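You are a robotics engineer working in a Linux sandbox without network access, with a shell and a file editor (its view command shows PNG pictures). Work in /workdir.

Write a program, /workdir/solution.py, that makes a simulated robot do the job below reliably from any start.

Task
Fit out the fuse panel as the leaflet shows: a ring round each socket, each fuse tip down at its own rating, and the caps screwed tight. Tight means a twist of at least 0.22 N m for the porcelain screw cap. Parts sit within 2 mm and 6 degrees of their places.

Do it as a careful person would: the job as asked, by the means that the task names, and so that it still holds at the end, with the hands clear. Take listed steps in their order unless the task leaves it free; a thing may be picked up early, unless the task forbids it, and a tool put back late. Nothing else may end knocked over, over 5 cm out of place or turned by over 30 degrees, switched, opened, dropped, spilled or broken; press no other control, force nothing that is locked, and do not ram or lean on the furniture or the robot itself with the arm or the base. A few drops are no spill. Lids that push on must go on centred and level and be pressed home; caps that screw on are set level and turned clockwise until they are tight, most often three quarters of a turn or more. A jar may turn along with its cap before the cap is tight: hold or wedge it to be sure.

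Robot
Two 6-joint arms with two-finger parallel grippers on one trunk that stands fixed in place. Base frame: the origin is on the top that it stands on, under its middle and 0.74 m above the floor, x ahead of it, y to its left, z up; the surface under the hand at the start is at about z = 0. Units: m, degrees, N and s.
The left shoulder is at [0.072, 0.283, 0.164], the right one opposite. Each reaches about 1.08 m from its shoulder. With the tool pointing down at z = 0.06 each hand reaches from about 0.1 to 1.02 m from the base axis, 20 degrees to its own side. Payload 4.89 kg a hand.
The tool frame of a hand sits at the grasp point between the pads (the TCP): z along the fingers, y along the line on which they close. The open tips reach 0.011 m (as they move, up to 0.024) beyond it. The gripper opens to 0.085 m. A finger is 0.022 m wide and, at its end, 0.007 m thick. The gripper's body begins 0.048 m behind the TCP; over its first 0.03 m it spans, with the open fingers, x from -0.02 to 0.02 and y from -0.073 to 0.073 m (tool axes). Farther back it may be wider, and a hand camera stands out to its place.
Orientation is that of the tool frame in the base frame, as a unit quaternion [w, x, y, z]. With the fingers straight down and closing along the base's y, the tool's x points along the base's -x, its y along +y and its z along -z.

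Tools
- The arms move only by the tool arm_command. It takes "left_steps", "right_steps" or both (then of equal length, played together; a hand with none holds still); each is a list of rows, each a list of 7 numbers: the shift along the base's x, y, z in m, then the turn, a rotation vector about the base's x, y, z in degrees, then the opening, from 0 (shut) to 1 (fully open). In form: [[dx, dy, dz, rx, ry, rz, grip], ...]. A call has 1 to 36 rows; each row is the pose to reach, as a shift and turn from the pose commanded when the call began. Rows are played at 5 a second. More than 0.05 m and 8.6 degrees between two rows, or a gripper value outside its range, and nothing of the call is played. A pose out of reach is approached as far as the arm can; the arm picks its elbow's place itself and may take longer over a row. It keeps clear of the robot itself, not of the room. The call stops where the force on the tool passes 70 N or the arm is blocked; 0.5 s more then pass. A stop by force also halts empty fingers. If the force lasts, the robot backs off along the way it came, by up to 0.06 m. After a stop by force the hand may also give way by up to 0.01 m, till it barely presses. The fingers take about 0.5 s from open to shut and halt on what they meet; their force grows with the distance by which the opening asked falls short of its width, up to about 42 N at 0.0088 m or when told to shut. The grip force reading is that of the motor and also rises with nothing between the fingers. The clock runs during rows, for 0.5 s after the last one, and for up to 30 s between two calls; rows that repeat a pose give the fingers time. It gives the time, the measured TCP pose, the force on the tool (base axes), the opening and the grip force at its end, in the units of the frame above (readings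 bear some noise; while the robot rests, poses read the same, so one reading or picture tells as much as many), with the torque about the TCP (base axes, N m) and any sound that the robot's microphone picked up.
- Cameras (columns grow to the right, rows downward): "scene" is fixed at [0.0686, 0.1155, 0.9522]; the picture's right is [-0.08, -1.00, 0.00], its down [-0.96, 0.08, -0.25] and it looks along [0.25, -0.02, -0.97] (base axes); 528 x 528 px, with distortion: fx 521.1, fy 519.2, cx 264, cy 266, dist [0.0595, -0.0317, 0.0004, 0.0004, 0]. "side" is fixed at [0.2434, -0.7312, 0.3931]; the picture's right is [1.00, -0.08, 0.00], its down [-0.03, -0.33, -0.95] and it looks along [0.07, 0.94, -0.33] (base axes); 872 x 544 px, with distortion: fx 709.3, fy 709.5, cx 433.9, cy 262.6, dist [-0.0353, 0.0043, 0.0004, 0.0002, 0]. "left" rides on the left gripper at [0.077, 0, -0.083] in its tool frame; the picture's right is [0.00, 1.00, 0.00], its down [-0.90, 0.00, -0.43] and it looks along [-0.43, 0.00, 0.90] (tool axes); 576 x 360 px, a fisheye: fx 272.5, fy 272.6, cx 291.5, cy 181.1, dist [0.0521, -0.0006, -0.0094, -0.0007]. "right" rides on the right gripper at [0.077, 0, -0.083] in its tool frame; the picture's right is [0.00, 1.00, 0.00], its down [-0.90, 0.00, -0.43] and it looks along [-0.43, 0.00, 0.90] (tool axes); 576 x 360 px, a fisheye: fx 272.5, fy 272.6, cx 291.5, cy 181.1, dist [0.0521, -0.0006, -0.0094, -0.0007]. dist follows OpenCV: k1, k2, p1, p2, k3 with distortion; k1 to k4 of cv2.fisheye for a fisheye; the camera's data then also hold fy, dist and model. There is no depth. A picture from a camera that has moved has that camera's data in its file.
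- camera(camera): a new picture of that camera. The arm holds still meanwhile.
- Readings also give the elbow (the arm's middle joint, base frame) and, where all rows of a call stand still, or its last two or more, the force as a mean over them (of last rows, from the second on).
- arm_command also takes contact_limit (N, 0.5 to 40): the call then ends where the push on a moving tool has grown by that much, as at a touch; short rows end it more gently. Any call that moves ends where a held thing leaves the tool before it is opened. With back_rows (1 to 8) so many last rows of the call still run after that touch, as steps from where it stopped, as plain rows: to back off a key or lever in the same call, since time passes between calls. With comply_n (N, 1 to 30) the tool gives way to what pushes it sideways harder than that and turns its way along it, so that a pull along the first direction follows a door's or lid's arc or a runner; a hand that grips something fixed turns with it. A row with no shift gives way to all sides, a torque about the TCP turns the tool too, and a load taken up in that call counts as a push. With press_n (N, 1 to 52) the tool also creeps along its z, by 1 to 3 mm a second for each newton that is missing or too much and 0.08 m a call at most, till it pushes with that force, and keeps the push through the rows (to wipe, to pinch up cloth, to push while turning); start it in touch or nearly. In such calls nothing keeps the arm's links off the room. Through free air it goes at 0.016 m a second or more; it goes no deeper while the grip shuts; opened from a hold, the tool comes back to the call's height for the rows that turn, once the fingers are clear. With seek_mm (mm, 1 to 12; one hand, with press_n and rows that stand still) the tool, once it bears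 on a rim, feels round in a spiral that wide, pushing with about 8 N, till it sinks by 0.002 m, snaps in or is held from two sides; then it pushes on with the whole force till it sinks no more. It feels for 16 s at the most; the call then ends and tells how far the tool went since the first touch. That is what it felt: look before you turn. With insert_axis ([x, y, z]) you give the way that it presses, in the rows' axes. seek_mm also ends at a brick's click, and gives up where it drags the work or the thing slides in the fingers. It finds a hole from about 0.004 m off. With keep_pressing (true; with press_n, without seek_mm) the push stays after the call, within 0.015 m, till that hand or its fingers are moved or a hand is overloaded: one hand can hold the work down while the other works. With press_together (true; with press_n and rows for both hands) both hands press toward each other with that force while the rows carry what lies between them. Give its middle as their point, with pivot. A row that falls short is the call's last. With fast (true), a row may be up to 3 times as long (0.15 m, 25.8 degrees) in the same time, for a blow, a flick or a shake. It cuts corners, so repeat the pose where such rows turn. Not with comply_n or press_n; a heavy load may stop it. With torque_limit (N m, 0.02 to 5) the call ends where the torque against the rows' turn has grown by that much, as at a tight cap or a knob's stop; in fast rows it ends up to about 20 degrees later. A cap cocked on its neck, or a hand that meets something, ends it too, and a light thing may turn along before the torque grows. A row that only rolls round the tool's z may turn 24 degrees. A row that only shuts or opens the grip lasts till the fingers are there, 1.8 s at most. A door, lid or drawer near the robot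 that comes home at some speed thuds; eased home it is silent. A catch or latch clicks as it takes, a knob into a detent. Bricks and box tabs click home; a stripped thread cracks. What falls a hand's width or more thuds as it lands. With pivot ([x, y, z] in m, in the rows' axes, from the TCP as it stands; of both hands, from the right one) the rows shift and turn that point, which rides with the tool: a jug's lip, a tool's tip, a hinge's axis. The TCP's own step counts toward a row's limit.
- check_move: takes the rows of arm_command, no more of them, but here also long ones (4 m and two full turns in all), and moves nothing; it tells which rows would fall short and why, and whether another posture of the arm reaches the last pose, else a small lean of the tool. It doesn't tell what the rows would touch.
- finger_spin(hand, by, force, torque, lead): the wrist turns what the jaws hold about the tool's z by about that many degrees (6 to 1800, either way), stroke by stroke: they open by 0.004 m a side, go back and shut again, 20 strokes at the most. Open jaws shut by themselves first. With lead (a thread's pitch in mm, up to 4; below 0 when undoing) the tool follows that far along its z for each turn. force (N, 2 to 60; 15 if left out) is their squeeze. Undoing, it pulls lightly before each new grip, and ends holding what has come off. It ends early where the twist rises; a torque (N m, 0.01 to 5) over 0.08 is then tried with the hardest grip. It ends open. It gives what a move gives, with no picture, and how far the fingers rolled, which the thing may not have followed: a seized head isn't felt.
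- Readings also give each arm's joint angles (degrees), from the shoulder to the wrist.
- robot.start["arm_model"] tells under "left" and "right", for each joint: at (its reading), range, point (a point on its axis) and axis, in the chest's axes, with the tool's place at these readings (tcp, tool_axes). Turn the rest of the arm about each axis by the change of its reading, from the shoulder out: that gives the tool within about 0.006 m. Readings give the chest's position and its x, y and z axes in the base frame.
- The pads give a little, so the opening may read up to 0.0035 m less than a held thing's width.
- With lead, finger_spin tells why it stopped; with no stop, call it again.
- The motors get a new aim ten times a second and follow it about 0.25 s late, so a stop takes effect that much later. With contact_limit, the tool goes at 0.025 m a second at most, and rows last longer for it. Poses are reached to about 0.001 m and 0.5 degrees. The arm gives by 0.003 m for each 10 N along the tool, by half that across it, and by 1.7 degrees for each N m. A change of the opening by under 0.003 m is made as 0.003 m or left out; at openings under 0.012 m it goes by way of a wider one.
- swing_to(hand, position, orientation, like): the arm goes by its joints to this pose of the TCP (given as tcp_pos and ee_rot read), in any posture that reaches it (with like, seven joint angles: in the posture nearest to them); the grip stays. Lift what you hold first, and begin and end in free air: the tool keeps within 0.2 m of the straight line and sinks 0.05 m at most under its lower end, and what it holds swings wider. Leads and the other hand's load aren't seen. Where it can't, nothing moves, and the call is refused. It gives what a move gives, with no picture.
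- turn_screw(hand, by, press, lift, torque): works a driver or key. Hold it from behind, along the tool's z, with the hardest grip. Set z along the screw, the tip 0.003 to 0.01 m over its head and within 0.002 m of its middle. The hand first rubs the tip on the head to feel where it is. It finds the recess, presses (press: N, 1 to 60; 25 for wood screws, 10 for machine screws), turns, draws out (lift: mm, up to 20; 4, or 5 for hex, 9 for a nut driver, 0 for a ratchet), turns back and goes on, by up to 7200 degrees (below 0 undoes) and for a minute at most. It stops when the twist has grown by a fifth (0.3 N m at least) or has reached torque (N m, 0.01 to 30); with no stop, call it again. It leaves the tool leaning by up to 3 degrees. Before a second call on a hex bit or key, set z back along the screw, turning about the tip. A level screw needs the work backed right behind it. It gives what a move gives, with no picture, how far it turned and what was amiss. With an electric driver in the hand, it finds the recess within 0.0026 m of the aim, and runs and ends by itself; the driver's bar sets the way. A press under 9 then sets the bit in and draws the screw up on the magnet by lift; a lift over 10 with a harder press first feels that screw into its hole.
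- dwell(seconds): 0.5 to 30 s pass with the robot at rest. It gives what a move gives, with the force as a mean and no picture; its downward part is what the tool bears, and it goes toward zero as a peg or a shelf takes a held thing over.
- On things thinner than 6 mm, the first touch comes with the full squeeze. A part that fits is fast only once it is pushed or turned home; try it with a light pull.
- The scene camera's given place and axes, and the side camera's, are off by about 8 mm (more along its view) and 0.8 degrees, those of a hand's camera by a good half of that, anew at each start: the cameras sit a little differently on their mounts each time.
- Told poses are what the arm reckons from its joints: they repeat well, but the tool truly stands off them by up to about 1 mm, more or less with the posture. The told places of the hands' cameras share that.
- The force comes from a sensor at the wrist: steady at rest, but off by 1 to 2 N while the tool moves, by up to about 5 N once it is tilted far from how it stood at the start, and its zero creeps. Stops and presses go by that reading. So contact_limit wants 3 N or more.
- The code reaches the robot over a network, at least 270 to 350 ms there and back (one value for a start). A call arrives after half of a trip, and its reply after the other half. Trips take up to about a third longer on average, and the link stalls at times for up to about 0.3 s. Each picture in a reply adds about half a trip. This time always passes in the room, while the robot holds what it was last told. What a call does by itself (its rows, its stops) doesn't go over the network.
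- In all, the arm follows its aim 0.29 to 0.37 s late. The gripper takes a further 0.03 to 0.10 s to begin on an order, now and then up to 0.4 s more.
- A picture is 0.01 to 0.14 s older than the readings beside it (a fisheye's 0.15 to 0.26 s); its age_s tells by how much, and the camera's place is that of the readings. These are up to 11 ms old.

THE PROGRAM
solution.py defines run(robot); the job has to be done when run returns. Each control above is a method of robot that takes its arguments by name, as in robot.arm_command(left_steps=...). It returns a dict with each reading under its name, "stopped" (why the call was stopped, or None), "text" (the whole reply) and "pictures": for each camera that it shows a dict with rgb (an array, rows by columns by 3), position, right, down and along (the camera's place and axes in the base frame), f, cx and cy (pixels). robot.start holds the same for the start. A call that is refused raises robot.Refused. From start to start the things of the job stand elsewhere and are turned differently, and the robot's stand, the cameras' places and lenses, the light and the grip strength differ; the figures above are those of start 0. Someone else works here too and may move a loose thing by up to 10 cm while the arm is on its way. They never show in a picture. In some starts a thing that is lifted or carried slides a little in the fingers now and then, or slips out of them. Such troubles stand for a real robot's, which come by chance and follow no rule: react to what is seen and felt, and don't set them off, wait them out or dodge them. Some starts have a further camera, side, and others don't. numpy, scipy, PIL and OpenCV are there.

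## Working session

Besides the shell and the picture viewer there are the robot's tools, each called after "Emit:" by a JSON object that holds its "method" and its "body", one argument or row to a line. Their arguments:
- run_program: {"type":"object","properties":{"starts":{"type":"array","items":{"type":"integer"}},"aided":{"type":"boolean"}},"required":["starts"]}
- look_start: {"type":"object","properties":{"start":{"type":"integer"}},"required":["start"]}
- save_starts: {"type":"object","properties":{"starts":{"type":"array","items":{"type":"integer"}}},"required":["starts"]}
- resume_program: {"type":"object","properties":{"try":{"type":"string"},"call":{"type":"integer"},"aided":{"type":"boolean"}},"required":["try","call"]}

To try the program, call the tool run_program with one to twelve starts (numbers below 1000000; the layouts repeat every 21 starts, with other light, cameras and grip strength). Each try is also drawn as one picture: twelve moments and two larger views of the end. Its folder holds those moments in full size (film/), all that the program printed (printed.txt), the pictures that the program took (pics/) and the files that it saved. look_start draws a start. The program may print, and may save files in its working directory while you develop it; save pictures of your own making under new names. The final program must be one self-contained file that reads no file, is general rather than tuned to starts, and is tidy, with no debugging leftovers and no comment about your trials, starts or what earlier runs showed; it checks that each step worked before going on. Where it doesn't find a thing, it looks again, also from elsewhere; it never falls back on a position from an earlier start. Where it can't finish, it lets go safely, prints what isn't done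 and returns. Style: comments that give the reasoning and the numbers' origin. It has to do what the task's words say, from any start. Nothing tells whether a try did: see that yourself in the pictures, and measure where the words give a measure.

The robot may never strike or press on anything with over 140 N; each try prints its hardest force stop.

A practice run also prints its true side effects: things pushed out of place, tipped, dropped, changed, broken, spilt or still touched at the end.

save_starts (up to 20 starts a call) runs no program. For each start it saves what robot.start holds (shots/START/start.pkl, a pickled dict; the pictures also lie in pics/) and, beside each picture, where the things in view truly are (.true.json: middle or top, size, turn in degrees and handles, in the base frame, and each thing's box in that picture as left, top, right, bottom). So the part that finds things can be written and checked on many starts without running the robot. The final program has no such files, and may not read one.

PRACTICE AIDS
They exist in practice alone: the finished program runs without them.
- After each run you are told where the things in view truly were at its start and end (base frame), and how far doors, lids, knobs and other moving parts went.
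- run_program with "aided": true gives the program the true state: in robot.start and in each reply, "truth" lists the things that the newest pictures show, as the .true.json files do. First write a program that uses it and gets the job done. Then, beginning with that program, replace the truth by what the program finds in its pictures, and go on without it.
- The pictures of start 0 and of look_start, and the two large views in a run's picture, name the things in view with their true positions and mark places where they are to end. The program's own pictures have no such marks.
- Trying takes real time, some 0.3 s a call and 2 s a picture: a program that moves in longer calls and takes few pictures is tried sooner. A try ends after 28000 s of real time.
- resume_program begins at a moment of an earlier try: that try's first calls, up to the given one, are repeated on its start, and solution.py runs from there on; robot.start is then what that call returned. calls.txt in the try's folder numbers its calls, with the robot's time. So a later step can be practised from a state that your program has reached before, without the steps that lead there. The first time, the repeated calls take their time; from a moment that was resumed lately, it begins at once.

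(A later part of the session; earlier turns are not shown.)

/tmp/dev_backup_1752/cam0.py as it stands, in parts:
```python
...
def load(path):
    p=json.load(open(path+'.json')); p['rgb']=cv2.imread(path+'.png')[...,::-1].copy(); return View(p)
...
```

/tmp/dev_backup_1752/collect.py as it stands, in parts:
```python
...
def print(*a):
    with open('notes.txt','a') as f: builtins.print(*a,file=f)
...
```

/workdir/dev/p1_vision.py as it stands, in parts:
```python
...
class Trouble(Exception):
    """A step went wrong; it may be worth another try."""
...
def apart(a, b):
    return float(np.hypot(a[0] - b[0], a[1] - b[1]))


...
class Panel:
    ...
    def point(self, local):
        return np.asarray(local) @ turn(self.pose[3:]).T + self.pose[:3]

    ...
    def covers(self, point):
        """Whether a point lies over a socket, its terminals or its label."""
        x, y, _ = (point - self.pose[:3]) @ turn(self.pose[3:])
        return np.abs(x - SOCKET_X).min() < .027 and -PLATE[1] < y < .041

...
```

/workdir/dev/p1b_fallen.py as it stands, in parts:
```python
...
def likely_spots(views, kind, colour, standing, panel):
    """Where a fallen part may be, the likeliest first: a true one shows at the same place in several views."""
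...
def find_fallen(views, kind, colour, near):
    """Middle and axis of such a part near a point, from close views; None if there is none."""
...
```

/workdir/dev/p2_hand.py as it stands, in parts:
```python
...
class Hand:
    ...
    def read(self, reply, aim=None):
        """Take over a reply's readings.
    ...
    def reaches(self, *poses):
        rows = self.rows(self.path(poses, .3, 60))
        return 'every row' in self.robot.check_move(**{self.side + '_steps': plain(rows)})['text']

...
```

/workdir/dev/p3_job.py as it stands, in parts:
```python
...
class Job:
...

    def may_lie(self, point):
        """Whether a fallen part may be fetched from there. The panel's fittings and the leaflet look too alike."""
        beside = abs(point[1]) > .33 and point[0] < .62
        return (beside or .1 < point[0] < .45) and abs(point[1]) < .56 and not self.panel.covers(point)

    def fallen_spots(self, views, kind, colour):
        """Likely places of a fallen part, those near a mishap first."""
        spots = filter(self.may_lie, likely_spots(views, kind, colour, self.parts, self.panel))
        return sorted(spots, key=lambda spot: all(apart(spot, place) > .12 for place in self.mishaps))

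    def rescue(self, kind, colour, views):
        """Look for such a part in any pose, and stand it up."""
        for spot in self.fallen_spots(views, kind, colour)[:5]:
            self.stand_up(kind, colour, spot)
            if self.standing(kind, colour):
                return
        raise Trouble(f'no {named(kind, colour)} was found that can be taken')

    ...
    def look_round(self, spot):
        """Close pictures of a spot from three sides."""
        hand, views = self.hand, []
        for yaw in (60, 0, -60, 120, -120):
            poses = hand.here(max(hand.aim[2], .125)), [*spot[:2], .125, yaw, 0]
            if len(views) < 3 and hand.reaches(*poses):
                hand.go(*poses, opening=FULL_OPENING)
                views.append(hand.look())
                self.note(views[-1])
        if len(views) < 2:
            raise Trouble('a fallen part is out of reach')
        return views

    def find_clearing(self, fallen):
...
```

```bash
cd /workdir && cat dev/p1_vision.py
```

```text
"""Fit out the fuse panel in the leaflet's order: three rings, three fuses, three caps.

All finding is done with the hand cameras. One arm works at a time while the other is
folded away: an arm can't reach down close to its own base, so parts are fetched by the
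arm of the far side. Each part is looked at just before it is gripped, again in the hand
over its socket, and once more when it is set. One that has slipped out and fallen over
is searched for and stood up again.

Lengths are in m. Angles of the hand are in degrees, those inside the picture fits in radians.
"""
import copy
import functools
from dataclasses import dataclass

import cv2
import numpy as np
from scipy.ndimage import binary_dilation
from scipy.spatial.transform import Rotation

UP = np.array([0., 0., 1.])
DOWN = np.diag([-1., 1., -1.])  # the tool's axes with the fingers down, closing along y

# The panel as measured in close pictures, in its own frame: x along the row of sockets,
# the labels on the -y side, z from the bench up.
PLATE, PLATE_Z, PLATE_FOOT = np.array([.125, .060]), .009, .0035  # half size, upper and lower edge
SOCKET_X = np.array([-.078, 0., .078])
LABEL, LABEL_Y, LABEL_Z = np.array([.023, .008]), -.0498, .010
BLOCK_Z = .032                     # top of the porcelain block, on which the ring rests
SLEEVE_R, SLEEVE_Z = .0158, .054   # the threaded brass sleeve
TRAY_FLOOR, TRAY_RIM = .004, .011
COLLAR_R, COLLAR_Z = .0147, .028   # the holder in which a fuse stands on its tray
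RATINGS = {'red': '10 A', 'blue': '20 A', 'yellow': '25 A'}  # same colour on label and fuse


@dataclass(frozen=True)
class Kind:
    name: str
    radius: float
    height: float
    opening: float  # 6 to 9 mm of room on either side of the part
    tips: float     # how far the fingertips reach beyond the TCP when they hold it
    depth: float    # how far down the part's side the fingertips go
    seat: float     # height of the part's top once it is set in its socket
    home: float     # and at the end: a cap comes down three turns of its thread

    @property
    def width(self):
        return 2 * self.radius


RING = Kind('ring', .024, .020, .060, .0216, .014, .052, .052)
FUSE = Kind('fuse', .0107, .050, .040, .0245, .018, .066, .066)
CAP = Kind('cap', .0174, .042, .050, .0234, .024, .093, .084)
PITCH = .003


@dataclass(eq=False)
class Part:
    kind: Kind
    top: np.ndarray     # middle of its top face
    colour: str = None  # of a fuse
    by_tray: bool = False


class Trouble(Exception):
    """A step went wrong; it may be worth another try."""


# ------------------------------------------------------------------ pictures

def turn(rotvec):
    return Rotation.from_rotvec(rotvec).as_matrix()


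def apart(a, b):
    return float(np.hypot(a[0] - b[0], a[1] - b[1]))


def picture_axes(picture):
    u, _, v = np.linalg.svd(np.array([picture[k] for k in ('right', 'down', 'along')], float).T)
    return u @ v


class View:
    """A hand camera's picture and the pose that it was taken from.

    The camera's place is worked out from the TCP, so that it is rigid with the fingers;
    its told place wanders by a millimetre against them with the arm's posture. `nominal`
    is the camera's told pose in the tool frame, `mount` the shift and turn from that.
    """

    def __init__(self, picture, tcp, gap, nominal, mount):
        self.rgb = cv2.GaussianBlur(picture['rgb'].astype(np.float32), (0, 0), .6)
        self.f = np.array([picture['f'], picture.get('fy', picture['f'])])
        self.c = np.array([picture['cx'], picture['cy']])
        self.bend = [*picture['dist'][3::-1], 1]
        self.tcp, self.gap = tcp, gap
        self.told_axes = picture_axes(picture)
        self.tool = self.told_axes @ nominal[1].T
        self.told_place = tcp + self.tool @ nominal[0]
        self.set_mount(mount)

    def set_mount(self, mount):
        self.mount = np.array(mount)
        self.place = self.told_place + self.told_axes @ mount[:3]
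        self.axes = self.told_axes @ turn(mount[3:])

    def in_hand(self):
        """The same view in the hand's frame: from the TCP, with z up when the fingers point down."""
        view, frame = copy.copy(self), self.tool @ DOWN
        view.told_place, view.told_axes = (self.told_place - self.tcp) @ frame, frame.T @ self.told_axes
        view.tcp, view.tool = np.zeros(3), DOWN
        view.set_mount(self.mount)
        return view

    def project(self, points):
        q = (points - self.place) @ self.axes
        r = np.hypot(q[..., 0], q[..., 1]) + 1e-12
        angle = np.arctan2(r, q[..., 2])
        bent = angle * np.polyval(self.bend, np.minimum(angle, 1.3) ** 2)
        return q[..., :2] * (bent / r)[..., None] * self.f + self.c

    def sees(self, points):
        """Which points lie within the fisheye's circle and aren't hidden by the gripper."""
        uv = self.project(points)
        seen = (uv > 3).all(-1) & (uv < np.array(self.rgb.shape[1::-1]) - 4).all(-1)
        seen &= np.linalg.norm((uv - self.c) / self.f, axis=-1) < 1.08
        eye = (self.place - self.tcp) @ self.tool
        ray = (points - self.place) @ self.tool
        for face in (.013, -.013):  # the fingers' front and back; they thicken toward the body
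            share = (face - eye[0]) / np.minimum(ray[..., 0], -1e-9)
            hit = eye + ray * share[..., None]
            out, z = np.abs(hit[..., 1]) - self.gap / 2, hit[..., 2]
            finger = (z < .027) & (out > -.002) & (out < .012 + 1.2 * np.maximum(0, .005 - z))
            seen &= ~((share < 1) & (finger | (z < -.035)))
        return seen

    def slant(self, points):
        """Degrees between the line of sight and the vertical."""
        ray = points - self.place
        return np.degrees(np.arctan2(np.hypot(ray[..., 0], ray[..., 1]), -ray[..., 2]))

    def through(self, point, z):
        """Where the line of sight to a point is at this height."""
        return point + (self.place - point) * (z - point[2]) / (self.place[2] - point[2])

    def colours(self, points):
        """The colours at those of the points that are in sight."""
        return sample(self.rgb, self.project(points)[None])[0][self.sees(points)]

    def from_above(self, z, step):
        """The picture redrawn on the level plane at z: colours, where they count, and the points."""
        height = self.place[2] - z
        middle = self.place + .3 * height * self.axes[:, 2]
        span = np.arange(-1.3 * height, 1.3 * height, step)
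        x, y = np.meshgrid(middle[0] + span, middle[1] + span)
        points = np.stack([x, y, np.full_like(x, z)], -1)
        return sample(self.rgb, self.project(points)), self.sees(points), points


def sample(image, uv):
    uv = uv.astype(np.float32)
    return cv2.remap(image, uv[..., 0], uv[..., 1], cv2.INTER_LINEAR, borderMode=cv2.BORDER_REPLICATE)


def chroma(rgb):
    """Under 0.2 on porcelain, steel and the plate, 0.3 to 0.8 on wood, trays, brass and labels."""
    return (rgb.max(-1) - rgb.min(-1)) / (rgb.max(-1) + 12)


def paleness(rgb):
    """High only where it is bright and colourless; a logarithm, so exposure drops out of differences."""
    return .3 * np.log(np.maximum(2 * rgb.min(-1) - rgb.max(-1), 0) + 40)


def is_blue(rgb):
    return (rgb[..., 2] > 1.25 * rgb[..., 0]) & (rgb[..., 2] > rgb[..., 1])


def colour_name(colours):
    """Red, blue or yellow, going by the more vivid half of the colours (the rest may be lettering)."""
    if len(colours) == 0:
        return None
    r, g, b = np.median(colours[np.argsort(-chroma(colours))[:len(colours) // 2 + 1]], 0)
    return 'blue' if b > max(r, g) else 'red' if g - b < .35 * (r - b) else 'yellow'


# ------------------------------------------------------------------ fitting outlines

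def circle(r, z, n=48, middle=(0, 0)):
    """Points of an edge, and their outward directions."""
    a = np.arange(n) * 2 * np.pi / n
    out = np.stack([np.cos(a), np.sin(a), np.zeros(n)], -1)
    return out * r + [*middle, z], out


def arc(r, z, side, width=.45):
    """The piece of a circle on the camera's side of the hand (side 1) or on the far one (-1)."""
    points, out = circle(r, z, 64)
    keep = -side * out[:, 0] > width
    return points[keep], out[keep]


def box(half, z, step, middle=(0, 0)):
    points, outs = [], []
    for axis in (0, 1):
        along = np.linspace(-1, 1, int(2 * half[1 - axis] / step)) * (half[1 - axis] - step * .7)
        for side in (-1, 1):
            out = np.zeros((len(along), 3))
            out[:, axis] = side
            points.append(out * half[axis] + [*middle, z] + np.outer(along, np.eye(3)[1 - axis]))
            outs.append(out)
    return np.vstack(points), np.vstack(outs)


def hole(edge):
    return edge[0], -edge[1]


def silhouette(edge, foot, eye):
    """Where an upright wall faces the eye, its outline is its foot and not its top."""
    points, out = edge[0].copy(), edge[1]
    points[((eye - points) * out).sum(1) > 0, 2] = foot
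    return points, out


def outline(*edges):
    """Rows of point, outward direction, sign of the step in the picture going out, and group."""
    return np.vstack([np.column_stack([*edge, np.tile([sign, group], (len(edge[0]), 1))])
                      for edge, sign, group in edges])


def panel_outline(eye, sleeves):
    edges = [(silhouette(box(PLATE, PLATE_Z, .006), PLATE_FOOT, eye), 1, 0)]
    for x in SOCKET_X:
        edges.append((box(LABEL, LABEL_Z, .003, (x, LABEL_Y)), -1, 1))
        if sleeves:
            edges.append((silhouette(circle(SLEEVE_R, SLEEVE_Z, 32, (x, 0)), BLOCK_Z, eye), -1, 2))
    rows = outline(*edges)
    # Leave out what the sockets hide: each is a stack of boxes (height, half sizes).
    points, hidden = rows[:, :3], np.zeros(len(rows), bool)
    for z, hx, hy in ((.018, .014, .041), (.020, .026, .026), (.032, .026, .026), (.053, .023, .023)):
        q = points + (eye - points) * ((z - points[:, 2]) / (eye[2] - points[:, 2]))[:, None]
        hidden |= (np.abs(q[:, :1] - SOCKET_X).min(1) < hx) & (np.abs(q[:, 1]) < hy)
    return rows[~hidden | (rows[:, 7] == 2)]


# Edges of each part, from the middle of its top, as measured in close pictures: the ring's
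# top face, the fuse's coloured disc, the cap's brass bezel round its window.
TOP_EDGES = {
    RING: outline((circle(.0240, -.0008), -1, 0), (hole(circle(.0163, -.0002)), -1, 0)),
    FUSE: outline((circle(.0053, 0, 32), -1, 0)),
    CAP: outline((hole(circle(.0086, 0, 32)), -1, 0)),
}
# In the hand, lower edges show how a part leans: the ring's silhouette, the fuse's band.
HELD_EDGES = {
    RING: outline((arc(.0240, -.018, 1), 0, 0), (hole(arc(.0165, -.0005, 1)), 0, 0),
                  (hole(arc(.0165, -.0182, -1, .75)), 0, 0), (arc(.0233, -.0006, -1), 0, 0)),
    FUSE: outline((circle(.0053, 0, 32), -1, 0), (hole(arc(.0106, -.0069, 1)), -1, 0),
                  (arc(.0106, -.0240, 1), -1, 0)),
    CAP: outline((circle(.0068, -.0011, 32), 0, 0), (arc(.0156, -.0004, 1), 0, 0),
                 (arc(.0156, -.0004, -1), 0, 0), (arc(.0165, -.0288, 1, .6), 0, 0)),
}


def find_edges(channel, uv, normal, sign, reach):
    """For each point: how many pixels along its normal the steepest step lies, and whether there is one."""
    steps = np.arange(-reach - 1, reach + 1.01, .25)
    line = uv[:, None] + normal[:, None] * steps[:, None]
    along = (normal[:, ::-1] * [1, -1])[:, None]
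    profile = sum(sample(channel, line + k * along) for k in (-1, 0, 1)) / 3
    slope = profile[:, 8:] - profile[:, :-8]
    # A picture with all three colours stands for edges that may step either way.
    slope = 2 * np.linalg.norm(slope, axis=2) if slope.ndim == 3 else slope * sign[:, None]
    best, peak = slope.argmax(1), slope.max(1)
    near = np.abs(np.arange(slope.shape[1]) - best[:, None]) <= 5
    weight = np.maximum(slope - .7 * peak[:, None], 0) * near + 1e-12
    found = (peak > .03) & (best > 0) & (best < slope.shape[1] - 1)
    return (weight * steps[4:-4]).sum(1) / weight.sum(1), found


def align(views, channels, edges, pose, leeway, reaches, mount_leeway=(0,) * 6):
    """Lay an outline onto the edges in the pictures by robust least squares.

    `edges(eye)` gives the outline for an eye in the thing's frame. `pose` (place and rotation
    vector) and the camera's mount move within their leeway. Blur makes bright or vivid things
    look larger, so each group of edges may also swell by about 0.7 px. The search narrows
    through `reaches` (px). Returns the pose and the share of the outline that sits on an edge:
    that of the edges facing x or of those facing y, whichever is less, as both have to fit.
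    """
    start = np.concatenate([pose, views[0].mount, np.zeros(3)])
    leeway = np.concatenate([leeway, mount_leeway, np.full(3, .7)])
    free = np.flatnonzero(leeway)
    x = start.copy()

    def pixels(x, view, points):
        view.set_mount(x[6:12])
        return view.project(points @ turn(x[3:6]).T + x[:3])

    share = 0.
    for reach in reaches:
        rates, misses, facing, total = [], [], [], np.zeros(2)
        for view, channel in zip(views, channels):
            view.set_mount(x[6:12])
            rows = edges((view.place - x[:3]) @ turn(x[3:6]))
            rows = rows[view.sees(rows[:, :3] @ turn(x[3:6]).T + x[:3])]
            if len(rows) < 12:
                continue
            points, out, group = rows[:, :3], rows[:, 3:6], 12 + rows[:, 7].astype(int)
            uv = pixels(x, view, points)
            normal = (pixels(x, view, points + 1e-4 * np.cross(UP, out)) - uv)[:, ::-1] * [1, -1]
            normal *= np.sign(((pixels(x, view, points + 1e-4 * out) - uv) * normal).sum(1))[:, None]
            normal /= np.linalg.norm(normal, axis=1, keepdims=True) + 1e-12
            miss, found = find_edges(channel, uv + normal * x[group, None], normal, rows[:, 6], reach)
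            rate = np.zeros((len(rows), len(x)))
            rate[np.arange(len(rows)), group] = 1
            for k in free[free < 12]:
                rate[:, k] = ((pixels(x + 1e-5 * np.eye(len(x))[k], view, points) - uv) * normal).sum(1) / 1e-5
            rates.append(rate[found][:, free])
            misses.append(miss[found])
            facing.append(out[found, :2] ** 2)
            total += (out[:, :2] ** 2).sum(0)
        if total.min() < 2:
            share = 0.
            break
        rate, miss, step = np.vstack(rates), np.concatenate(misses), np.zeros(len(free))
        for scale in np.geomspace(reach, max(.4, reach / 6), 6):
            weight = 1 / (1 + ((rate @ step - miss) / scale) ** 2) ** 2
            step = np.linalg.solve(rate.T @ (rate * weight[:, None]) + np.diag(leeway[free] ** -2.),
                                   rate.T @ (weight * miss) - (x - start)[free] / leeway[free] ** 2)
        x[free] += step
        share = (np.vstack(facing)[np.abs(rate @ step - miss) < .7].sum(0) / total).min()
    for view in views:
        view.set_mount(x[6:12])
    return x[:6], share


# ------------------------------------------------------------------ the panel

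class Panel:
    def __init__(self, pose):
        self.pose = pose
        self.yaw = np.degrees(pose[5])

    def point(self, local):
        return np.asarray(local) @ turn(self.pose[3:]).T + self.pose[:3]

    def socket(self, index, z=0.):
        return self.point([SOCKET_X[index], 0, z])

    def label(self, index, views, vivid=0.):
        """A label's colour; None unless a quarter of it, between the lettering, is that vivid."""
        spots = self.point(box(LABEL * .7, LABEL_Z, .002, (SOCKET_X[index], LABEL_Y))[0])
        colours = np.vstack([view.colours(spots) for view in views])
        return colour_name(colours) if len(colours) > 10 and np.percentile(chroma(colours), 75) > vivid else None

    def hides(self, view, point):
        """Whether the line of sight to a point runs through a socket or what stands in it."""
        return any(apart(view.through(point, z), self.socket(i)) < .022
                   for i in range(3) for z in (SLEEVE_Z, FUSE.seat, CAP.home, CAP.seat))

    def covers(self, point):
        """Whether a point lies over a socket, its terminals or its label."""
        x, y, _ = (point - self.pose[:3]) @ turn(self.pose[3:])
        return np.abs(x - SOCKET_X).min() < .027 and -PLATE[1] < y < .041

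    def backs(self, view, point):
        """Whether a point is seen against a label, a bit of which can pass for a fuse's disc."""
        x, y, _ = (view.through(point, LABEL_Z) - self.pose[:3]) @ turn(self.pose[3:])
        return np.abs(x - SOCKET_X).min() < LABEL[0] + .003 and abs(y - LABEL_Y) < LABEL[1] + .003

    def channel(self, view):
        """Chroma with the plate's own grey as white point, which takes out the colour cast."""
        grey = view.colours(self.point(box(PLATE - [.009, .007], PLATE_Z, .005)[0]))
        grey = np.median(grey[np.argsort(chroma(grey))[:len(grey) // 2]], 0) + 1 if len(grey) > 10 else np.ones(3)
        return chroma(view.rgb * (grey.mean() / grey).astype(np.float32))

    def fitted(self, views, reaches, sleeves=False, mount_leeway=(0,) * 6):
        """The panel as the views show it, starting from this one, or None."""
        pose, share = align(views, [self.channel(view) for view in views],
                            lambda eye: panel_outline(eye, sleeves), self.pose,
                            [.02, .02, 0, 0, 0, .1], reaches, mount_leeway)
        return Panel(pose) if share > .42 else None  # a true fit has 0.5 to 0.9


def spot_panel(view):
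    """Rough place of the panel: a grey border with colour all round it and three labels in it."""
    step = .0025
    rgb, seen, points = view.from_above(PLATE_Z, step)
    vivid = ((np.clip(cv2.GaussianBlur(chroma(rgb), (0, 0), .7), .1, .45) - .28) * seen).astype(np.float32)
    x, y = np.meshgrid(*[np.arange(-60, 61) * step] * 2)
    best, pose = .1, None  # a panel in full view scores about 0.23
    for yaw in np.radians(np.arange(0, 360, 3)):
        u, v = x * np.cos(yaw) + y * np.sin(yaw), y * np.cos(yaw) - x * np.sin(yaw)
        beyond = np.maximum(np.abs(u) - PLATE[0], np.abs(v) - PLATE[1])
        label = (np.abs(u[..., None] - SOCKET_X).min(-1) < LABEL[0]) & (np.abs(v - LABEL_Y) < LABEL[1])
        border, bench = (-.02 < beyond) & (beyond < 0) & ~label, (0 < beyond) & (beyond < .012)
        pattern = .4 * label / label.sum() + .6 * bench / bench.sum() - border / border.sum()
        score = cv2.filter2D(vivid, -1, pattern.astype(np.float32), borderType=cv2.BORDER_CONSTANT)
        at = np.unravel_index(score.argmax(), score.shape)
        if score[at] > best:
            best, pose = score[at], np.array([*points[at][:2], 0, 0, 0, yaw])
    return None if pose is None else Panel(pose)


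# ------------------------------------------------------------------ the parts

def likeness(kind, rgb, step):
    """How much each spot of a picture from above looks like the middle of such a part's top."""
    def around(image, r):
        return np.stack([cv2.warpAffine(image, np.float32([[1, 0, dx], [0, 1, dy]]), image.shape[::-1],
                                        borderMode=cv2.BORDER_REPLICATE)
                         for dx, dy, _ in circle(r / step, 0, 12)[0]])

    def all_round(contrast, count):  # the weakest of the twelve directions count
        return np.sort(contrast, 0)[:count].mean(0)

    if kind is FUSE:  # a coloured disc in a steel rim
        vivid = chroma(rgb)
        return all_round(around(vivid, .0025) - around(vivid, .008), 4)
    pale = paleness(rgb)
    if kind is RING:  # a pale band, with less pale inside and outside
        top = around(pale, .020)
        return 2 * np.minimum(all_round(top - around(pale, .0135), 6), all_round(top - around(pale, .0275), 6))
    top, window = around(pale, .012), np.minimum(around(pale, .004), around(pale, .0078))
    return 1.5 * np.minimum(all_round(top - window, 4), 2 * all_round(top - around(pale, .021), 6))


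def peaks(score, least):
    return (score > least) & (score == cv2.dilate(score, np.ones((15, 15))))


def ground(view, point, r):
    """The colours on a circle round a point, down on the bench."""
    return view.colours(circle(r, TRAY_FLOOR, middle=point[:2])[0])


def on_bench(view, kind, point):
    """Whether there is wood or a tray round a point, unlike round the drawings in the leaflet."""
    close = ground(view, point, kind.radius + .008)
    return len(close) >= 16 and np.mean(chroma(close) > .2) > .4


def by_tray(view, point):
    """Whether a tray may be under the open fingers there."""
    return is_blue(ground(view, point, .043)).sum() > 1


def fit_top(view, kind, top, reaches=(4, 2.5, 2)):
    """The middle of an upright part's top near the given one, or None."""
    channel = chroma(view.rgb) if kind is FUSE else paleness(view.rgb)
    pose, share = align([view], [channel], lambda eye: TOP_EDGES[kind], [*top, 0, 0, 0],
                        [.005, .005, 0, 0, 0, 0], reaches)
    return pose[:3] if share > (.5 if kind is RING else .7) else None


def face_colours(view, top, r):
    return view.colours(top + np.vstack([circle(r, 0, 12)[0], circle(r / 2, 0, 6)[0]]))


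def examine(view, kind, top, panel):
    """The part at a likely spot, or None if it is something else, such as a drawing in the leaflet."""
    if panel.hides(view, top) or not on_bench(view, kind, top):
        return None
    close = ground(view, top, kind.radius + .008)
    on_tray = is_blue(close).sum() > .6 * (chroma(close) > .2).sum()
    if kind is FUSE and not on_tray and panel.backs(view, top):
        return None
    top = fit_top(view, kind, view.through(top, kind.height + TRAY_FLOOR * on_tray))
    face = () if top is None else face_colours(view, top, .003)
    if len(face) == 0:
        return None
    vivid = np.median(chroma(face)) > .35
    if (kind is FUSE and not vivid) or (kind is CAP and vivid):
        return None
    return Part(kind, top, colour_name(face) if kind is FUSE else None, on_tray or by_tray(view, top))


def find_parts(view, panel):
    """The loose parts that stand upright in a view."""
    step, parts = .0015, []
    for kind in (RING, FUSE, CAP):
        rgb, seen, points = view.from_above(kind.height + TRAY_FLOOR, step)
        score = likeness(kind, rgb, step) * (seen & (view.slant(points) < 50))
        # True parts score 0.3 to 0.5, by the factors in likeness().
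        for top in points[peaks(score, .18)]:
            part = examine(view, kind, top, panel)
            if part and all(apart(part.top, other.top) > .015 for other in parts):
                parts.append(part)
    return parts


def find_held(view, kind, grasp):
    """Where a held part is: its top (x, y, z) in the hand's frame and its lean about y; or None.

    Depth and lean are measured to about 1 mm and 2 degrees, the place across the line of
    sight to 0.3 mm. So what was measured at the grasp stands unless the picture is clearly
    against it. If the part isn't near there, all ways that it can slide on the pads are tried.
    """
    view, rows = view.in_hand(), HELD_EDGES[kind]
    channel = chroma(view.rgb) if kind is FUSE else .3 * np.log(view.rgb + 20)

    def fit(guess):
        pose, share = align([view], [channel], lambda eye: rows, [*guess[:3], 0, np.radians(guess[3]), 0],
                            [.003, .0005, .003, 0, .1, 0], (3, 2, 2))
        return share, np.array([pose[0], 0, pose[2], np.degrees(pose[4])])

    def unmoved(pose):
        sight = (grasp[:3] - view.place) / np.linalg.norm(grasp[:3] - view.place)
        shift = pose[:3] - grasp[:3]
        return (np.linalg.norm(np.cross(shift, sight)) < .001 and abs(shift @ sight) < .003
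                and abs(pose[3] - grasp[3]) < (5 if kind is CAP else 3))

    share, pose = fit(grasp)
    if share > .55 and unmoved(pose):
        return grasp
    shifts = np.array([[x, 0, z] for x in np.arange(-.015, .0151, .0006) for z in np.arange(-.014, .0081, .002)])
    guesses = []
    for lean in grasp[3] + np.arange(-36, 37, 3):
        tilt = turn([0, np.radians(lean), 0]).T
        outer, inner = (sample(channel, view.project((rows[:, :3] + k * rows[:, 3:6]) @ tilt + grasp[:3]
                                                     + shifts[:, None])) for k in (.0005, -.0005))
        step = (outer - inner) * rows[:, 6] if kind is FUSE else 2 * np.linalg.norm(outer - inner, axis=2)
        score = np.minimum(step, .15).mean(1)
        guesses.append((score.max(), [*(grasp[:3] + shifts[score.argmax()]), lean]))
    fits = [(share, pose)] + [fit(guess) for _, guess in sorted(guesses, reverse=True)[:5]]
    share, pose = max(fits, key=lambda f: f[0])
    if share < .5:
        return None
    return grasp if unmoved(pose) else pose


def ring_is_seated(view, socket):
    """A seated ring hides the sleeve's near wall, yet leaves the brass inside it in sight."""
    out = circle(1, 0, 36)[0]
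    near = out[out @ (view.place - socket) > .65 * apart(view.place, socket)]
    wall, inside, top = (view.colours(socket + spots + z * UP) for spots, z in
                         ((near * .0155, .040), (near * -.0135, .049), (out * .0205, RING.seat)))
    return (min(len(wall), len(inside), len(top)) > 3 and np.median(chroma(wall)) < .33
            and np.median(chroma(inside)) > .38 and np.mean(chroma(top) < .33) > .8)


def stands_at(view, kind, top, colour=None):
    """Whether a part's top is at the given place.

    The camera looks at it from about 35 degrees, so one that sits too high shows off centre too.
    """
    seen = fit_top(view, kind, top, (6, 3, 2))
    if seen is None or apart(seen, top) > .002:
        return False
    return colour is None or colour_name(face_colours(view, seen, .003)) == colour
```

```bash
cd /workdir && sed -n 272,322p dev/p3_job.py; ls; ls runs 2>/dev/null | tail -5; ls tries 2>/dev/null | tail
```

```text
        spots = filter(self.may_lie, likely_spots(views, kind, colour, self.parts, self.panel))
        return sorted(spots, key=lambda spot: all(apart(spot, place) > .12 for place in self.mishaps))

    def rescue(self, kind, colour, views):
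        """Look for such a part in any pose, and stand it up."""
        for spot in self.fallen_spots(views, kind, colour)[:5]:
            self.stand_up(kind, colour, spot)
            if self.standing(kind, colour):
                return
        raise Trouble(f'no {named(kind, colour)} was found that can be taken')

    def stand_up(self, kind, colour, spot):
        """If there is such a part at a spot, handle it until it is seen standing or no grip is left.

        Among the trays the fingers have to come straight down, and that way they can only lay the
        part on a bare place. There they have room to take it aslant and turn it by a right angle.
        """
        self.hand_for(spot)
        clearing, tried, moved = None, [], False
        for _ in range(14):
            views = self.look_round(spot)
            fallen = find_fallen(views, kind, colour, spot)
            alike = [part for part in self.standing(kind, colour) if apart(part.top, spot) < .03]
            # On the bare place there is nothing to lean on; elsewhere the axis tells, to 7 degrees.
            if alike and (moved or fallen is None or fallen[1][2] > np.cos(np.radians(12))):
                return
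            others = [part for part in self.parts if part not in alike]
            if fallen is None or not self.may_lie(fallen[0]) or not fits_among(others, kind, fallen[0]):
                rolled = self.fallen_spots(views, kind, colour) if moved else []
                if not rolled:
                    return
                spot = rolled[0]
                continue
            spot, axis = fallen
            if clearing is None:
                print(f'The {named(kind, colour)} has fallen over and is stood up again.')
                clearing = self.find_clearing(spot)
            cramped = any(by_tray(view, spot) for view in views) or apart(spot, self.panel.pose) < .18
            for name, pose, width in self.grips(kind, spot, axis, clearing, cramped):
                fresh = not any(name == other and apart(spot, at) < .01 for other, at in tried)
                if fresh and self.hand.reaches(*self.way_down(pose), pose):
                    break
            else:
                return
            held = self.take_fallen(kind, spot, axis, pose, width)
            if held is not None:
                spot, moved = self.set_down(kind, *held, clearing), True
                continue
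            tried.append((name, spot))
            if len(tried) == 6:
                return
__pycache__
dev
pics
runs
shots
solution.py
start0
view
023_start12
023_start13
023_start14
023_start15
023_start8
```

```bash
cd /workdir && ls runs | grep 023; for s in 8 11 12; do echo == $s; cat runs/023_start$s/printed.txt 2>/dev/null | head -20; done; grep -n "check" runs/023_start12/notes.txt | cut -c1-260 | tail -12
```

```text
023_start11
023_start12
023_start13
023_start14
023_start15
023_start8
== 8
Socket 3: test drop ring at 0.64.
Socket 1: test drop fuse at 0.90.
Socket 1: a fallen part is out of reach.
Socket 1: a fallen part is out of reach.
Socket 1: a fallen part is out of reach.
Socket 1: a fallen part is out of reach.
Socket 1: a fallen part is out of reach.
Socket 1: a fallen part is out of reach.
Giving up: the 10 A fuse could not be fitted.
Not done: fuse in socket 1, fuse in socket 2, fuse in socket 3, cap in socket 1, cap in socket 2, cap in socket 3
== 11
Socket 1: test drop ring at 0.80.
Socket 2: test drop ring at 0.83.
Socket 1: test drop fuse at 0.30.
Socket 3: test drop cap at 1.00.
The cap is not home in socket 3.
All three sockets have their ring, their fuse and a tight cap.
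== 12
Socket 3: test drop fuse at 0.31.
The 25 A fuse has fallen over and is stood up again.
Socket 3: the right arm was stopped: stopped in row 20 (right hand): the held thing left the tool; the commanded pose is now the measured one.
The 25 A fuse has fallen over and is stood up again.
Socket 2: test drop cap at 1.00.
The cap is not home in socket 2.
Socket 3: test drop cap at 0.60.
Socket 3: no cap was found that can be taken.
Socket 3: a fallen part is out of reach.
Socket 3: no cap was found that can be taken.
Socket 3: a fallen part is out of reach.
Socket 3: no cap was found that can be taken.
Socket 3: a fallen part is out of reach.
Giving up: the cap could not be fitted.
Not done: cap in socket 3
585:527 check stand_up>look_round>reaches left hand would fall short: row 2, 3 (row 2: the arm would meet the other arm; short by 0.088 m and 26.0 degrees; another posture of the arm reaches the last pose)
586:528 check stand_up>look_round>reaches left hand would fall short: row 2, 3 (row 2: the arm would meet the other arm; short by 0.091 m and 11.0 degrees; another posture of the arm reaches the last pose)
587:529 check stand_up>look_round>reaches left hand would fall short: row 2, 3 (row 2: the arm would meet the other arm; short by 0.091 m and 4.0 degrees; another posture of the arm reaches the last pose)
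588:530 check stand_up>look_round>reaches left hand would fall short: row 2, 3, 4 (row 2: the arm would meet the other arm; short by 0.017 m and 7.0 degrees; another posture of the arm reaches the last pose)
589:531 check stand_up>look_round>reaches left hand would fall short: row 2, 3 (row 2: the arm would meet the other arm; short by 0.085 m and 17.0 degrees; another posture of the arm reaches the last pose)
606:548 check choose>lookouts>reaches left hand would fall short: row 3 (row 3: joint 3 at its end (1 is at the shoulder); short by 0.075 m and 11.0 degrees; no clear posture reaches the last pose from here; it does with the tool turned by [-27.0, -14.0, 0.0] 
666:607 check choose>lookouts>reaches left hand would fall short: row 2 (row 2: joint 3 at its end (1 is at the shoulder); short by 0.096 m and 6.0 degrees; no clear posture reaches the last pose from here; it does with the tool turned by [-27.0, -14.0, 0.0] d
668:608 check stand_up>look_round>reaches left hand would fall short: row 2, 3 (row 2: the arm would meet the other arm; short by 0.09 m and 25.0 degrees; another posture of the arm reaches the last pose)
669:609 check stand_up>look_round>reaches left hand would fall short: row 2, 3 (row 2: the arm would meet the other arm; short by 0.093 m and 12.0 degrees; another posture of the arm reaches the last pose)
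670:610 check stand_up>look_round>reaches left hand would fall short: row 2, 3 (row 2: the arm would meet the other arm; short by 0.093 m and 4.0 degrees; another posture of the arm reaches the last pose)
671:611 check stand_up>look_round>reaches left hand would fall short: row 2, 3, 4 (row 2: the arm would meet the other arm; short by 0.019 m and 8.0 degrees; another posture of the arm reaches the last pose)
672:612 check stand_up>look_round>reaches left hand would fall short: row 2, 3 (row 2: the arm would meet the other arm; short by 0.087 m and 18.0 degrees; another posture of the arm reaches the last pose)
```

```bash
cd /workdir && sed -n 505,590p runs/023_start12/notes.txt | grep -v "camera" | cut -c1-200 | grep -E "likely|find_fallen|DROP|look_round|lookouts>go" | tail -30; grep -E "likely|DROP" runs/023_start8/notes.txt | cut -c1-250 | head; grep -E "likely|DROP" runs/023_start12/notes.txt | cut -c1-250
```

```text
456 t874 l choose>lookouts>go [ 260.1 -199.9  240.3] yaw -30 gap 85.1 F [0.1, 0.5, -0.3] Mz -0.02    
459 t878 l choose>lookouts>go [ 359.9 -299.8  240.2] yaw -45 gap 85.1 F [-0.6, 0.6, 0.4] Mz -0.01    
462 t882 l choose>lookouts>go [200.1 -99.6 240.1] yaw -15 gap 85.1 F [0.7, 0.0, 0.3] Mz 0.0    
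465 t886 l choose>lookouts>go [ 360.6 -119.8  240.5] yaw -18 gap 85.1 F [-0.4, -0.1, 0.4] Mz -0.01    
469 t890 l choose>lookouts>go [260.1   0.  239.7] yaw -0 gap 85.1 F [1.0, -0.1, -0.1] Mz 0.0    
472 t893 l choose>lookouts>go [199.4 100.  240. ] yaw 15 gap 85.1 F [0.5, -0.2, 0.6] Mz -0.03    
475 t897 l choose>lookouts>go [360.3 120.1 240. ] yaw 18 gap 85.1 F [-0.4, -0.1, 0.4] Mz -0.01    
478 t901 l choose>lookouts>go [259.8 200.  239.8] yaw 30 gap 85.1 F [0.5, -0.4, 0.6] Mz 0.0    
481 t904 l choose>lookouts>go [240.4 299.5 240. ] yaw 45 gap 85.1 F [0.4, -0.2, -0.3] Mz 0.0    
484 t908 l choose>lookouts>go [360.  299.8 240.1] yaw 45 gap 85.1 F [0.0, 0.2, 0.3] Mz -0.02    
487 t912 l choose>lookouts>go [480.1 420.1 240.6] yaw 63 gap 85.1 F [-0.1, 0.1, 0.3] Mz -0.01    
   # likely_spots [355.6 -31.8] [330.6 -19.8] [ 485.1 -171. ] [ 449.9 -599.3]
491 t919 l choose>lookouts>go [480.2 420.  240.5] yaw 63 gap 85.1 F [0.0, 0.4, 0.1] Mz -0.02    
494 t923 l choose>lookouts>go [359.1 300.  239.2] yaw 45 gap 85.1 F [0.2, 0.3, -0.1] Mz -0.02    
497 t926 l choose>lookouts>go [239.9 299.6 239.8] yaw 45 gap 85.1 F [0.1, 0.2, 0.6] Mz 0.0    
500 t930 l choose>lookouts>go [259.8 199.8 239.6] yaw 30 gap 85.1 F [0.1, 0.5, -0.1] Mz -0.02    
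503 t933 l choose>lookouts>go [360.3 119.6 239.7] yaw 18 gap 85.1 F [-0.3, 0.4, 0.2] Mz -0.02    
506 t937 l choose>lookouts>go [200.1 100.4 240.3] yaw 15 gap 85.1 F [0.2, 0.3, -0.1] Mz 0.0    
509 t940 l choose>lookouts>go [ 2.599e+02 -1.000e-01  2.404e+02] yaw 0 gap 85.1 F [-0.3, 0.7, -0.5] Mz -0.02    
512 t944 l choose>lookouts>go [ 360.6 -120.3  239.4] yaw -18 gap 85.1 F [-0.3, 0.6, -0.3] Mz -0.01    
515 t948 l choose>lookouts>go [199.8 -99.9 239.8] yaw -15 gap 85.1 F [0.8, 0.5, -0.2] Mz 0.01    
518 t951 l choose>lookouts>go [ 259.7 -199.6  240.3] yaw -30 gap 85.1 F [0.1, 0.6, -0.1] Mz 0.0    
521 t955 l choose>lookouts>go [ 360.4 -299.9  239.4] yaw -45 gap 85.1 F [-0.3, 0.3, 0.0] Mz -0.02    
524 t958 l choose>lookouts>go [ 239.7 -299.8  240.1] yaw -45 gap 85.1 F [0.2, -0.1, -0.2] Mz 0.0    
   # likely_spots [356.2 -31.7] [457.1 -57.8] [ -91.1 -423.1] [ 444.6 -581.1]
527 check stand_up>look_round>reaches left hand would fall short: row 2, 3 (row 2: the arm would meet the other arm; short by 0.088 m and 26.0 degrees; another posture of the arm reaches the last pose
528 check stand_up>look_round>reaches left hand would fall short: row 2, 3 (row 2: the arm would meet the other arm; short by 0.091 m and 11.0 degrees; another posture of the arm reaches the last pose
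529 check stand_up>look_round>reaches left hand would fall short: row 2, 3 (row 2: the arm would meet the other arm; short by 0.091 m and 4.0 degrees; another posture of the arm reaches the last pose)
530 check stand_up>look_round>reaches left hand would fall short: row 2, 3, 4 (row 2: the arm would meet the other arm; short by 0.017 m and 7.0 degrees; another posture of the arm reaches the last po
531 check stand_up>look_round>reaches left hand would fall short: row 2, 3 (row 2: the arm would meet the other arm; short by 0.085 m and 17.0 degrees; another posture of the arm reaches the last pose
DROP ring 2 0.64
DROP fuse 0 0.9
   # likely_spots [155.9 545. ]
   # likely_spots [155.3 540.7]
   # likely_spots [157.8 538.9]
   # likely_spots [157.7 541.1]
   # likely_spots [155.4 542.4] [ 460.5 -206.4] [168.1 466. ]
   # likely_spots [156.6 542.6]
DROP fuse 2 0.31
   # likely_spots [346.6  79.7] [361.2 -32.7] [334.7 -26.8] [ 733.  -412.3] [ 731.  -342.3] [-110.5  436.3]
   # likely_spots [360.8 -32.4] [331.9 -29.6] [ 506.  -463.1] [ 735.2 -412.7] [ 731.2 -340.7] [ 339.3 -143. ] [ 474.  -122.3] [-110.   430.6]
DROP cap 1 1
DROP cap 2 0.6
   # likely_spots [356.  -30.7] [329.4 -20.6] [ 440.3 -594.3]
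   # likely_spots [457.7 -57.9] [355.1 -34.2] [330.4 -19.9] [ -91.6 -437.3] [ 442.1 -592.2]
   # likely_spots [355.6 -31.8] [330.6 -19.8] [ 485.1 -171. ] [ 449.9 -599.3]
   # likely_spots [356.2 -31.7] [457.1 -57.8] [ -91.1 -423.1] [ 444.6 -581.1]
   # likely_spots [354.7 -31.1] [330.5 -21.3] [ 453.8 -595.9]
   # likely_spots [453.9 -57.6] [355.6 -31.8] [329.7 -20. ] [ -91.3 -430.1] [ 451.6 -597.3]
```

```bash
cd /workdir && python - <<'E'
import pickle
for s in (8,12):
    L=pickle.load(open(f'runs/023_start{s}/log.pkl','rb'))
    seen={}
    for e in L[-40:]:
        for t in e['truth'] or []:
            seen[t['name']]=t
    for k,t in seen.items(): print(s,k,{a:b for a,b in t.items() if a not in('name','box','size','boxes')})
E
```

```text
8 fuse panel {'centre': [0.209, -0.007, 0.027], 'yaw': 23.0, 'tilt': 0, 'foot_top_z': [0.0, 0.054]}
8 porcelain ring {'centre': [0.281, 0.023, 0.042], 'yaw': -86.0, 'tilt': 0, 'foot_top_z': [0.032, 0.052]}
8 ten amp fuse {'centre': [0.162, 0.007, 0.021], 'yaw': -152.0, 'tilt': 90, 'foot_top_z': [0.006, 0.035]}
8 twenty amp fuse {'centre': [0.381, 0.194, 0.029], 'yaw': -90.0, 'tilt': 0, 'foot_top_z': [0.004, 0.054]}
8 twenty-five amp fuse {'centre': [0.241, 0.194, 0.029], 'yaw': -90.0, 'tilt': 0, 'foot_top_z': [0.004, 0.054]}
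8 porcelain screw cap {'centre': [0.376, -0.216, 0.025], 'yaw': 87.0, 'tilt': 0, 'foot_top_z': [0.004, 0.046]}
8 fuse cap tray {'centre': [0.306, -0.212, 0.006], 'yaw': -93.0, 'tilt': 0, 'foot_top_z': [0.0, 0.011]}
8 fuse panel leaflet {'centre': [0.554, -0.108, 0.133], 'yaw': -88.0, 'tilt': 0, 'foot_top_z': [0.0, 0.265]}
8 box of terminals {'centre': [0.748, 0.265, 0.165], 'yaw': -89.0, 'tilt': 0, 'foot_top_z': [0.14, 0.19]}
8 box of wall plugs {'centre': [0.743, -0.486, 0.18], 'yaw': -91.0, 'tilt': 0, 'foot_top_z': [0.14, 0.22]}
8 box of crimp lugs {'centre': [0.738, 0.417, 0.16], 'yaw': -91.0, 'tilt': 0, 'foot_top_z': [0.14, 0.18]}
8 fuse tray {'centre': [0.311, 0.23, 0.014], 'yaw': -90.0, 'tilt': 0, 'foot_top_z': [0.0, 0.028]}
8 box of wood screws {'centre': [0.733, 0.544, 0.23], 'yaw': -91.0, 'tilt': 0, 'foot_top_z': [0.2, 0.26]}
8 orange work t-shirt {'centre': [0.273, 0.519, 0.04], 'corners': [[0.14, 0.595, 0.012], [0.194, 0.388, 0.007], [0.386, 0.465, 0.006], [0.335, 0.602, 0.054]], 'top_z': 0.121, 'own_corners': [[0.151, 0.522, 0.002], [0.282, 0.531, 0.002], [0.175, 0.406, 0.009], [0.187, 0.583, 0.001]], 'lies_open': 0.14, 'neck': [0.388, 0.493, 0.005]}
12 fuse panel {'centre': [0.263, 0.004, 0.027], 'yaw': 3.0, 'tilt': 0, 'foot_top_z': [0.0, 0.054]}
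12 porcelain ring {'centre': [0.342, 0.007, 0.042], 'yaw': -118.0, 'tilt': 0, 'foot_top_z': [0.032, 0.052]}
12 ten amp fuse {'centre': [0.185, 0.001, 0.041], 'yaw': -88.0, 'tilt': 0, 'foot_top_z': [0.016, 0.066]}
12 twenty amp fuse {'centre': [0.263, 0.004, 0.041], 'yaw': -89.0, 'tilt': 0, 'foot_top_z': [0.016, 0.066]}
12 twenty-five amp fuse {'centre': [0.341, 0.008, 0.041], 'yaw': -21.0, 'tilt': 0, 'foot_top_z': [0.016, 0.066]}
12 porcelain screw cap {'centre': [0.456, -0.057, 0.018], 'yaw': 1.0, 'tilt': 90, 'foot_top_z': [-0.007, 0.042]}
12 fuse tray {'centre': [0.311, 0.23, 0.014], 'yaw': -90.0, 'tilt': 0, 'foot_top_z': [0.0, 0.028]}
12 orange work t-shirt {'centre': [0.273, 0.519, 0.04], 'corners': [[0.14, 0.595, 0.013], [0.195, 0.388, 0.007], [0.386, 0.465, 0.006], [0.335, 0.602, 0.054]], 'top_z': 0.12, 'own_corners': [[0.152, 0.522, 0.002], [0.282, 0.531, 0.002], [0.176, 0.405, 0.009], [0.188, 0.583, 0.001]], 'lies_open': 0.14, 'neck': [0.388, 0.493, 0.005]}
12 fuse panel leaflet {'centre': [0.569, 0.026, 0.133], 'yaw': -90.0, 'tilt': 0, 'foot_top_z': [0.0, 0.265]}
12 box of terminals {'centre': [0.748, -0.167, 0.165], 'yaw': -91.0, 'tilt': 0, 'foot_top_z': [0.14, 0.19]}
12 box of crimp lugs {'centre': [0.738, -0.015, 0.2], 'yaw': -91.0, 'tilt': 0, 'foot_top_z': [0.18, 0.22]}
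12 box of wood screws {'centre': [0.733, 0.126, 0.17], 'yaw': -91.0, 'tilt': 0, 'foot_top_z': [0.14, 0.2]}
12 fuse cap tray {'centre': [0.31, -0.184, 0.006], 'yaw': -88.0, 'tilt': 0, 'foot_top_z': [0.0, 0.011]}
12 box of wall plugs {'centre': [0.743, -0.486, 0.18], 'yaw': -91.0, 'tilt': 0, 'foot_top_z': [0.14, 0.22]}
```

```bash
cd /workdir && cp -r dev /tmp/dev_backup_$(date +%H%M) 2>/dev/null; python - <<'E'
import re
p='dev/p3_job.py'; s=open(p).read()
old=s[s.index("    def may_lie(self, point):"):s.index("    def rescue(self")]
new='''    def may_lie(self, point):
        """Whether a fallen part may be fetched from there: before the leaflet or beside it, but off the sockets."""
        far = .62 if abs(point[1]) > .33 else .47
        return .1 < point[0] < far and abs(point[1]) < .56 and not self.panel.covers(point)

    def is_busy(self, point):
        """Whether a point is on the panel or at the leaflet's foot, where fittings and drawings pass for parts."""
        return self.panel.bears(point) or (point[0] > .45 and abs(point[1]) < .33)

    def fallen_spots(self, views, kind, colour):
        """Likely places of a fallen part: those on plain ground first, and of these the ones near a mishap."""
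        spots = filter(self.may_lie, likely_spots(views, kind, colour, self.parts, self.panel))
        return sorted(spots, key=lambda spot: (self.is_busy(spot),
                                               all(apart(spot, place) > .12 for place in self.mishaps)))

'''
s=s.replace(old,new)
s=s.replace("self.fallen_spots(views, kind, colour)[:5]","self.fallen_spots(views, kind, colour)[:8]")
s=s.replace('''            views = self.look_round(spot)
            fallen = find_fallen(views, kind, colour, spot)
''','''            views = self.look_round(spot)
            if len(views) < 2:
                return
            fallen = find_fallen(views, kind, colour, spot, self.is_busy(spot))
''')
s=s.replace('''        if len(views) < 2:
            raise Trouble('a fallen part is out of reach')
        return views
''','''        return views
''')
s=s.replace('"""Close pictures of a spot from three sides."""','"""Close pictures of a spot from three sides, or from as many as the arm reaches."""')
open(p,'w').write(s)
E
grep -n "covers\|on_bench" dev/p*.py; cat dev/t_fall2.py | head -60; cat dev/mkfall.py | head -40
```

```text
dev/p1_vision.py:362:    def covers(self, point):
dev/p1_vision.py:438:def on_bench(view, kind, point):
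dev/p1_vision.py:463:    if panel.hides(view, top) or not on_bench(view, kind, top):
dev/p1b_fallen.py:139:    return [(spot, quality) for spot, quality in found if on_bench(view, kind, spot)]
dev/p3_job.py:110:        """Bring the list of loose parts up to date for what a picture covers; returns those in it."""
dev/p3_job.py:268:        return .1 < point[0] < far and abs(point[1]) < .56 and not self.panel.covers(point)
import sys; sys.path.insert(0,'/workdir/dev')
from rl import *
from multiprocessing import Pool
S=pickle.load(open('/tmp/fall.pkl','rb')); K={'ring':RING,'fuse':FUSE,'cap':CAP}
def one(i):
    s=S[i]; kind=K[s['kind']]; V=s['views']
    for v in V: v.rgb=cv2.GaussianBlur(v.raw.astype(np.float32),(0,0),.6)
    lf=leaning_fuse(V,s['colour'],s['near']) if kind is FUSE else None
    f=Finder(kind,s['colour'],V); m,a,q=f.settle(f.settle(s['near'],4)[0],12); _,means=f.agreement(m[None],a[None])
    if lf: m,a=lf
    for v in V: v.rgb=None
    return f"{s['run'][1:3]}_{s['run'][9:]:3}{s['n']:5} {s['colour'] or s['kind']:6} {np.round(m*1000)} az {a[2]:.2f} q {q:.2f} {means[1:,0]} "+('LEAN ' if lf else '')+('COV ' if s['panel'].covers(m) else '')+('FALSE' if s['true'] is None else 'err %.0f'%(1000*np.linalg.norm(m-s['true']))),q,s['true'] is None
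if __name__=='__main__':
    R=Pool(4).map(one,range(len(S)))
    for r in sorted(R,key=lambda r:r[1]):
        if r[2] or r[1]<.2 or float(r[0].split()[-1])>4: print(r[0])
    print(len(R))
# groups of close views from rescue runs, with the truth -> /tmp/fall.pkl
import sys; sys.path.insert(0,'/workdir/dev')
from rl import *
import os
COL={'ten':'red','twenty':'blue','twenty-five':'yellow'}
S=[]
for d in sorted(glob.glob('/workdir/runs/0[12][0-9]_*')):
    run=os.path.basename(d)
    if int(run[:3])<21: continue
    V=load(run); pan=calib(V); p=pan['right']
    N=open(d+'/notes.txt').read().split('\n'); done=[]; last=0
    for l in N:
        m=re.match(r'(\d+) ',l)
        if m: last=int(m.group(1))
        if 'looks_seated ok' in l: done.append(last)
    g=[]; seen=[]
    for v in V:
        if 'looks_seated' in v.who: p=p.fitted([v],(7,4,3,2)) or p
        if 'look_round' not in v.who: g=[]; continue
        g.append(v)
        if len(g)==3:
            k=sum(n<v.n for n in done); kind=('ring','fuse','cap')[k//3]; colour=('red','blue','yellow')[k%3] if kind=='fuse' else None
            T=[np.array(t['centre']) for u in g for t in u.truth if (kind=='fuse' and COL.get(t['name'].split()[0])==colour and 'amp' in t['name']) or (kind=='cap' and 'screw cap' in t['name']) or (kind=='ring' and 'porcelain ring' in t['name'])]
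            near=np.array([*v.tcp[:2],.02]); t=min(T,key=lambda t:apart(t,near),default=None)
            if t is not None and apart(t,near)>.045: t=None
            if not any(apart(near,o)<.006 and kk==k and (t is None)==tt for o,kk,tt in seen) or apart(near,(.51,.44*np.sign(near[1])))<.05:
                for u in g: u.rgb=None; u.truth=None
                S.append(dict(run=run,n=v.n,kind=kind,colour=colour,views=g,near=near,true=t,panel=p)); seen.append((near,k,t is None))
            g=[]
pickle.dump(S,open('/tmp/fall.pkl','wb')); print(len(S))
```

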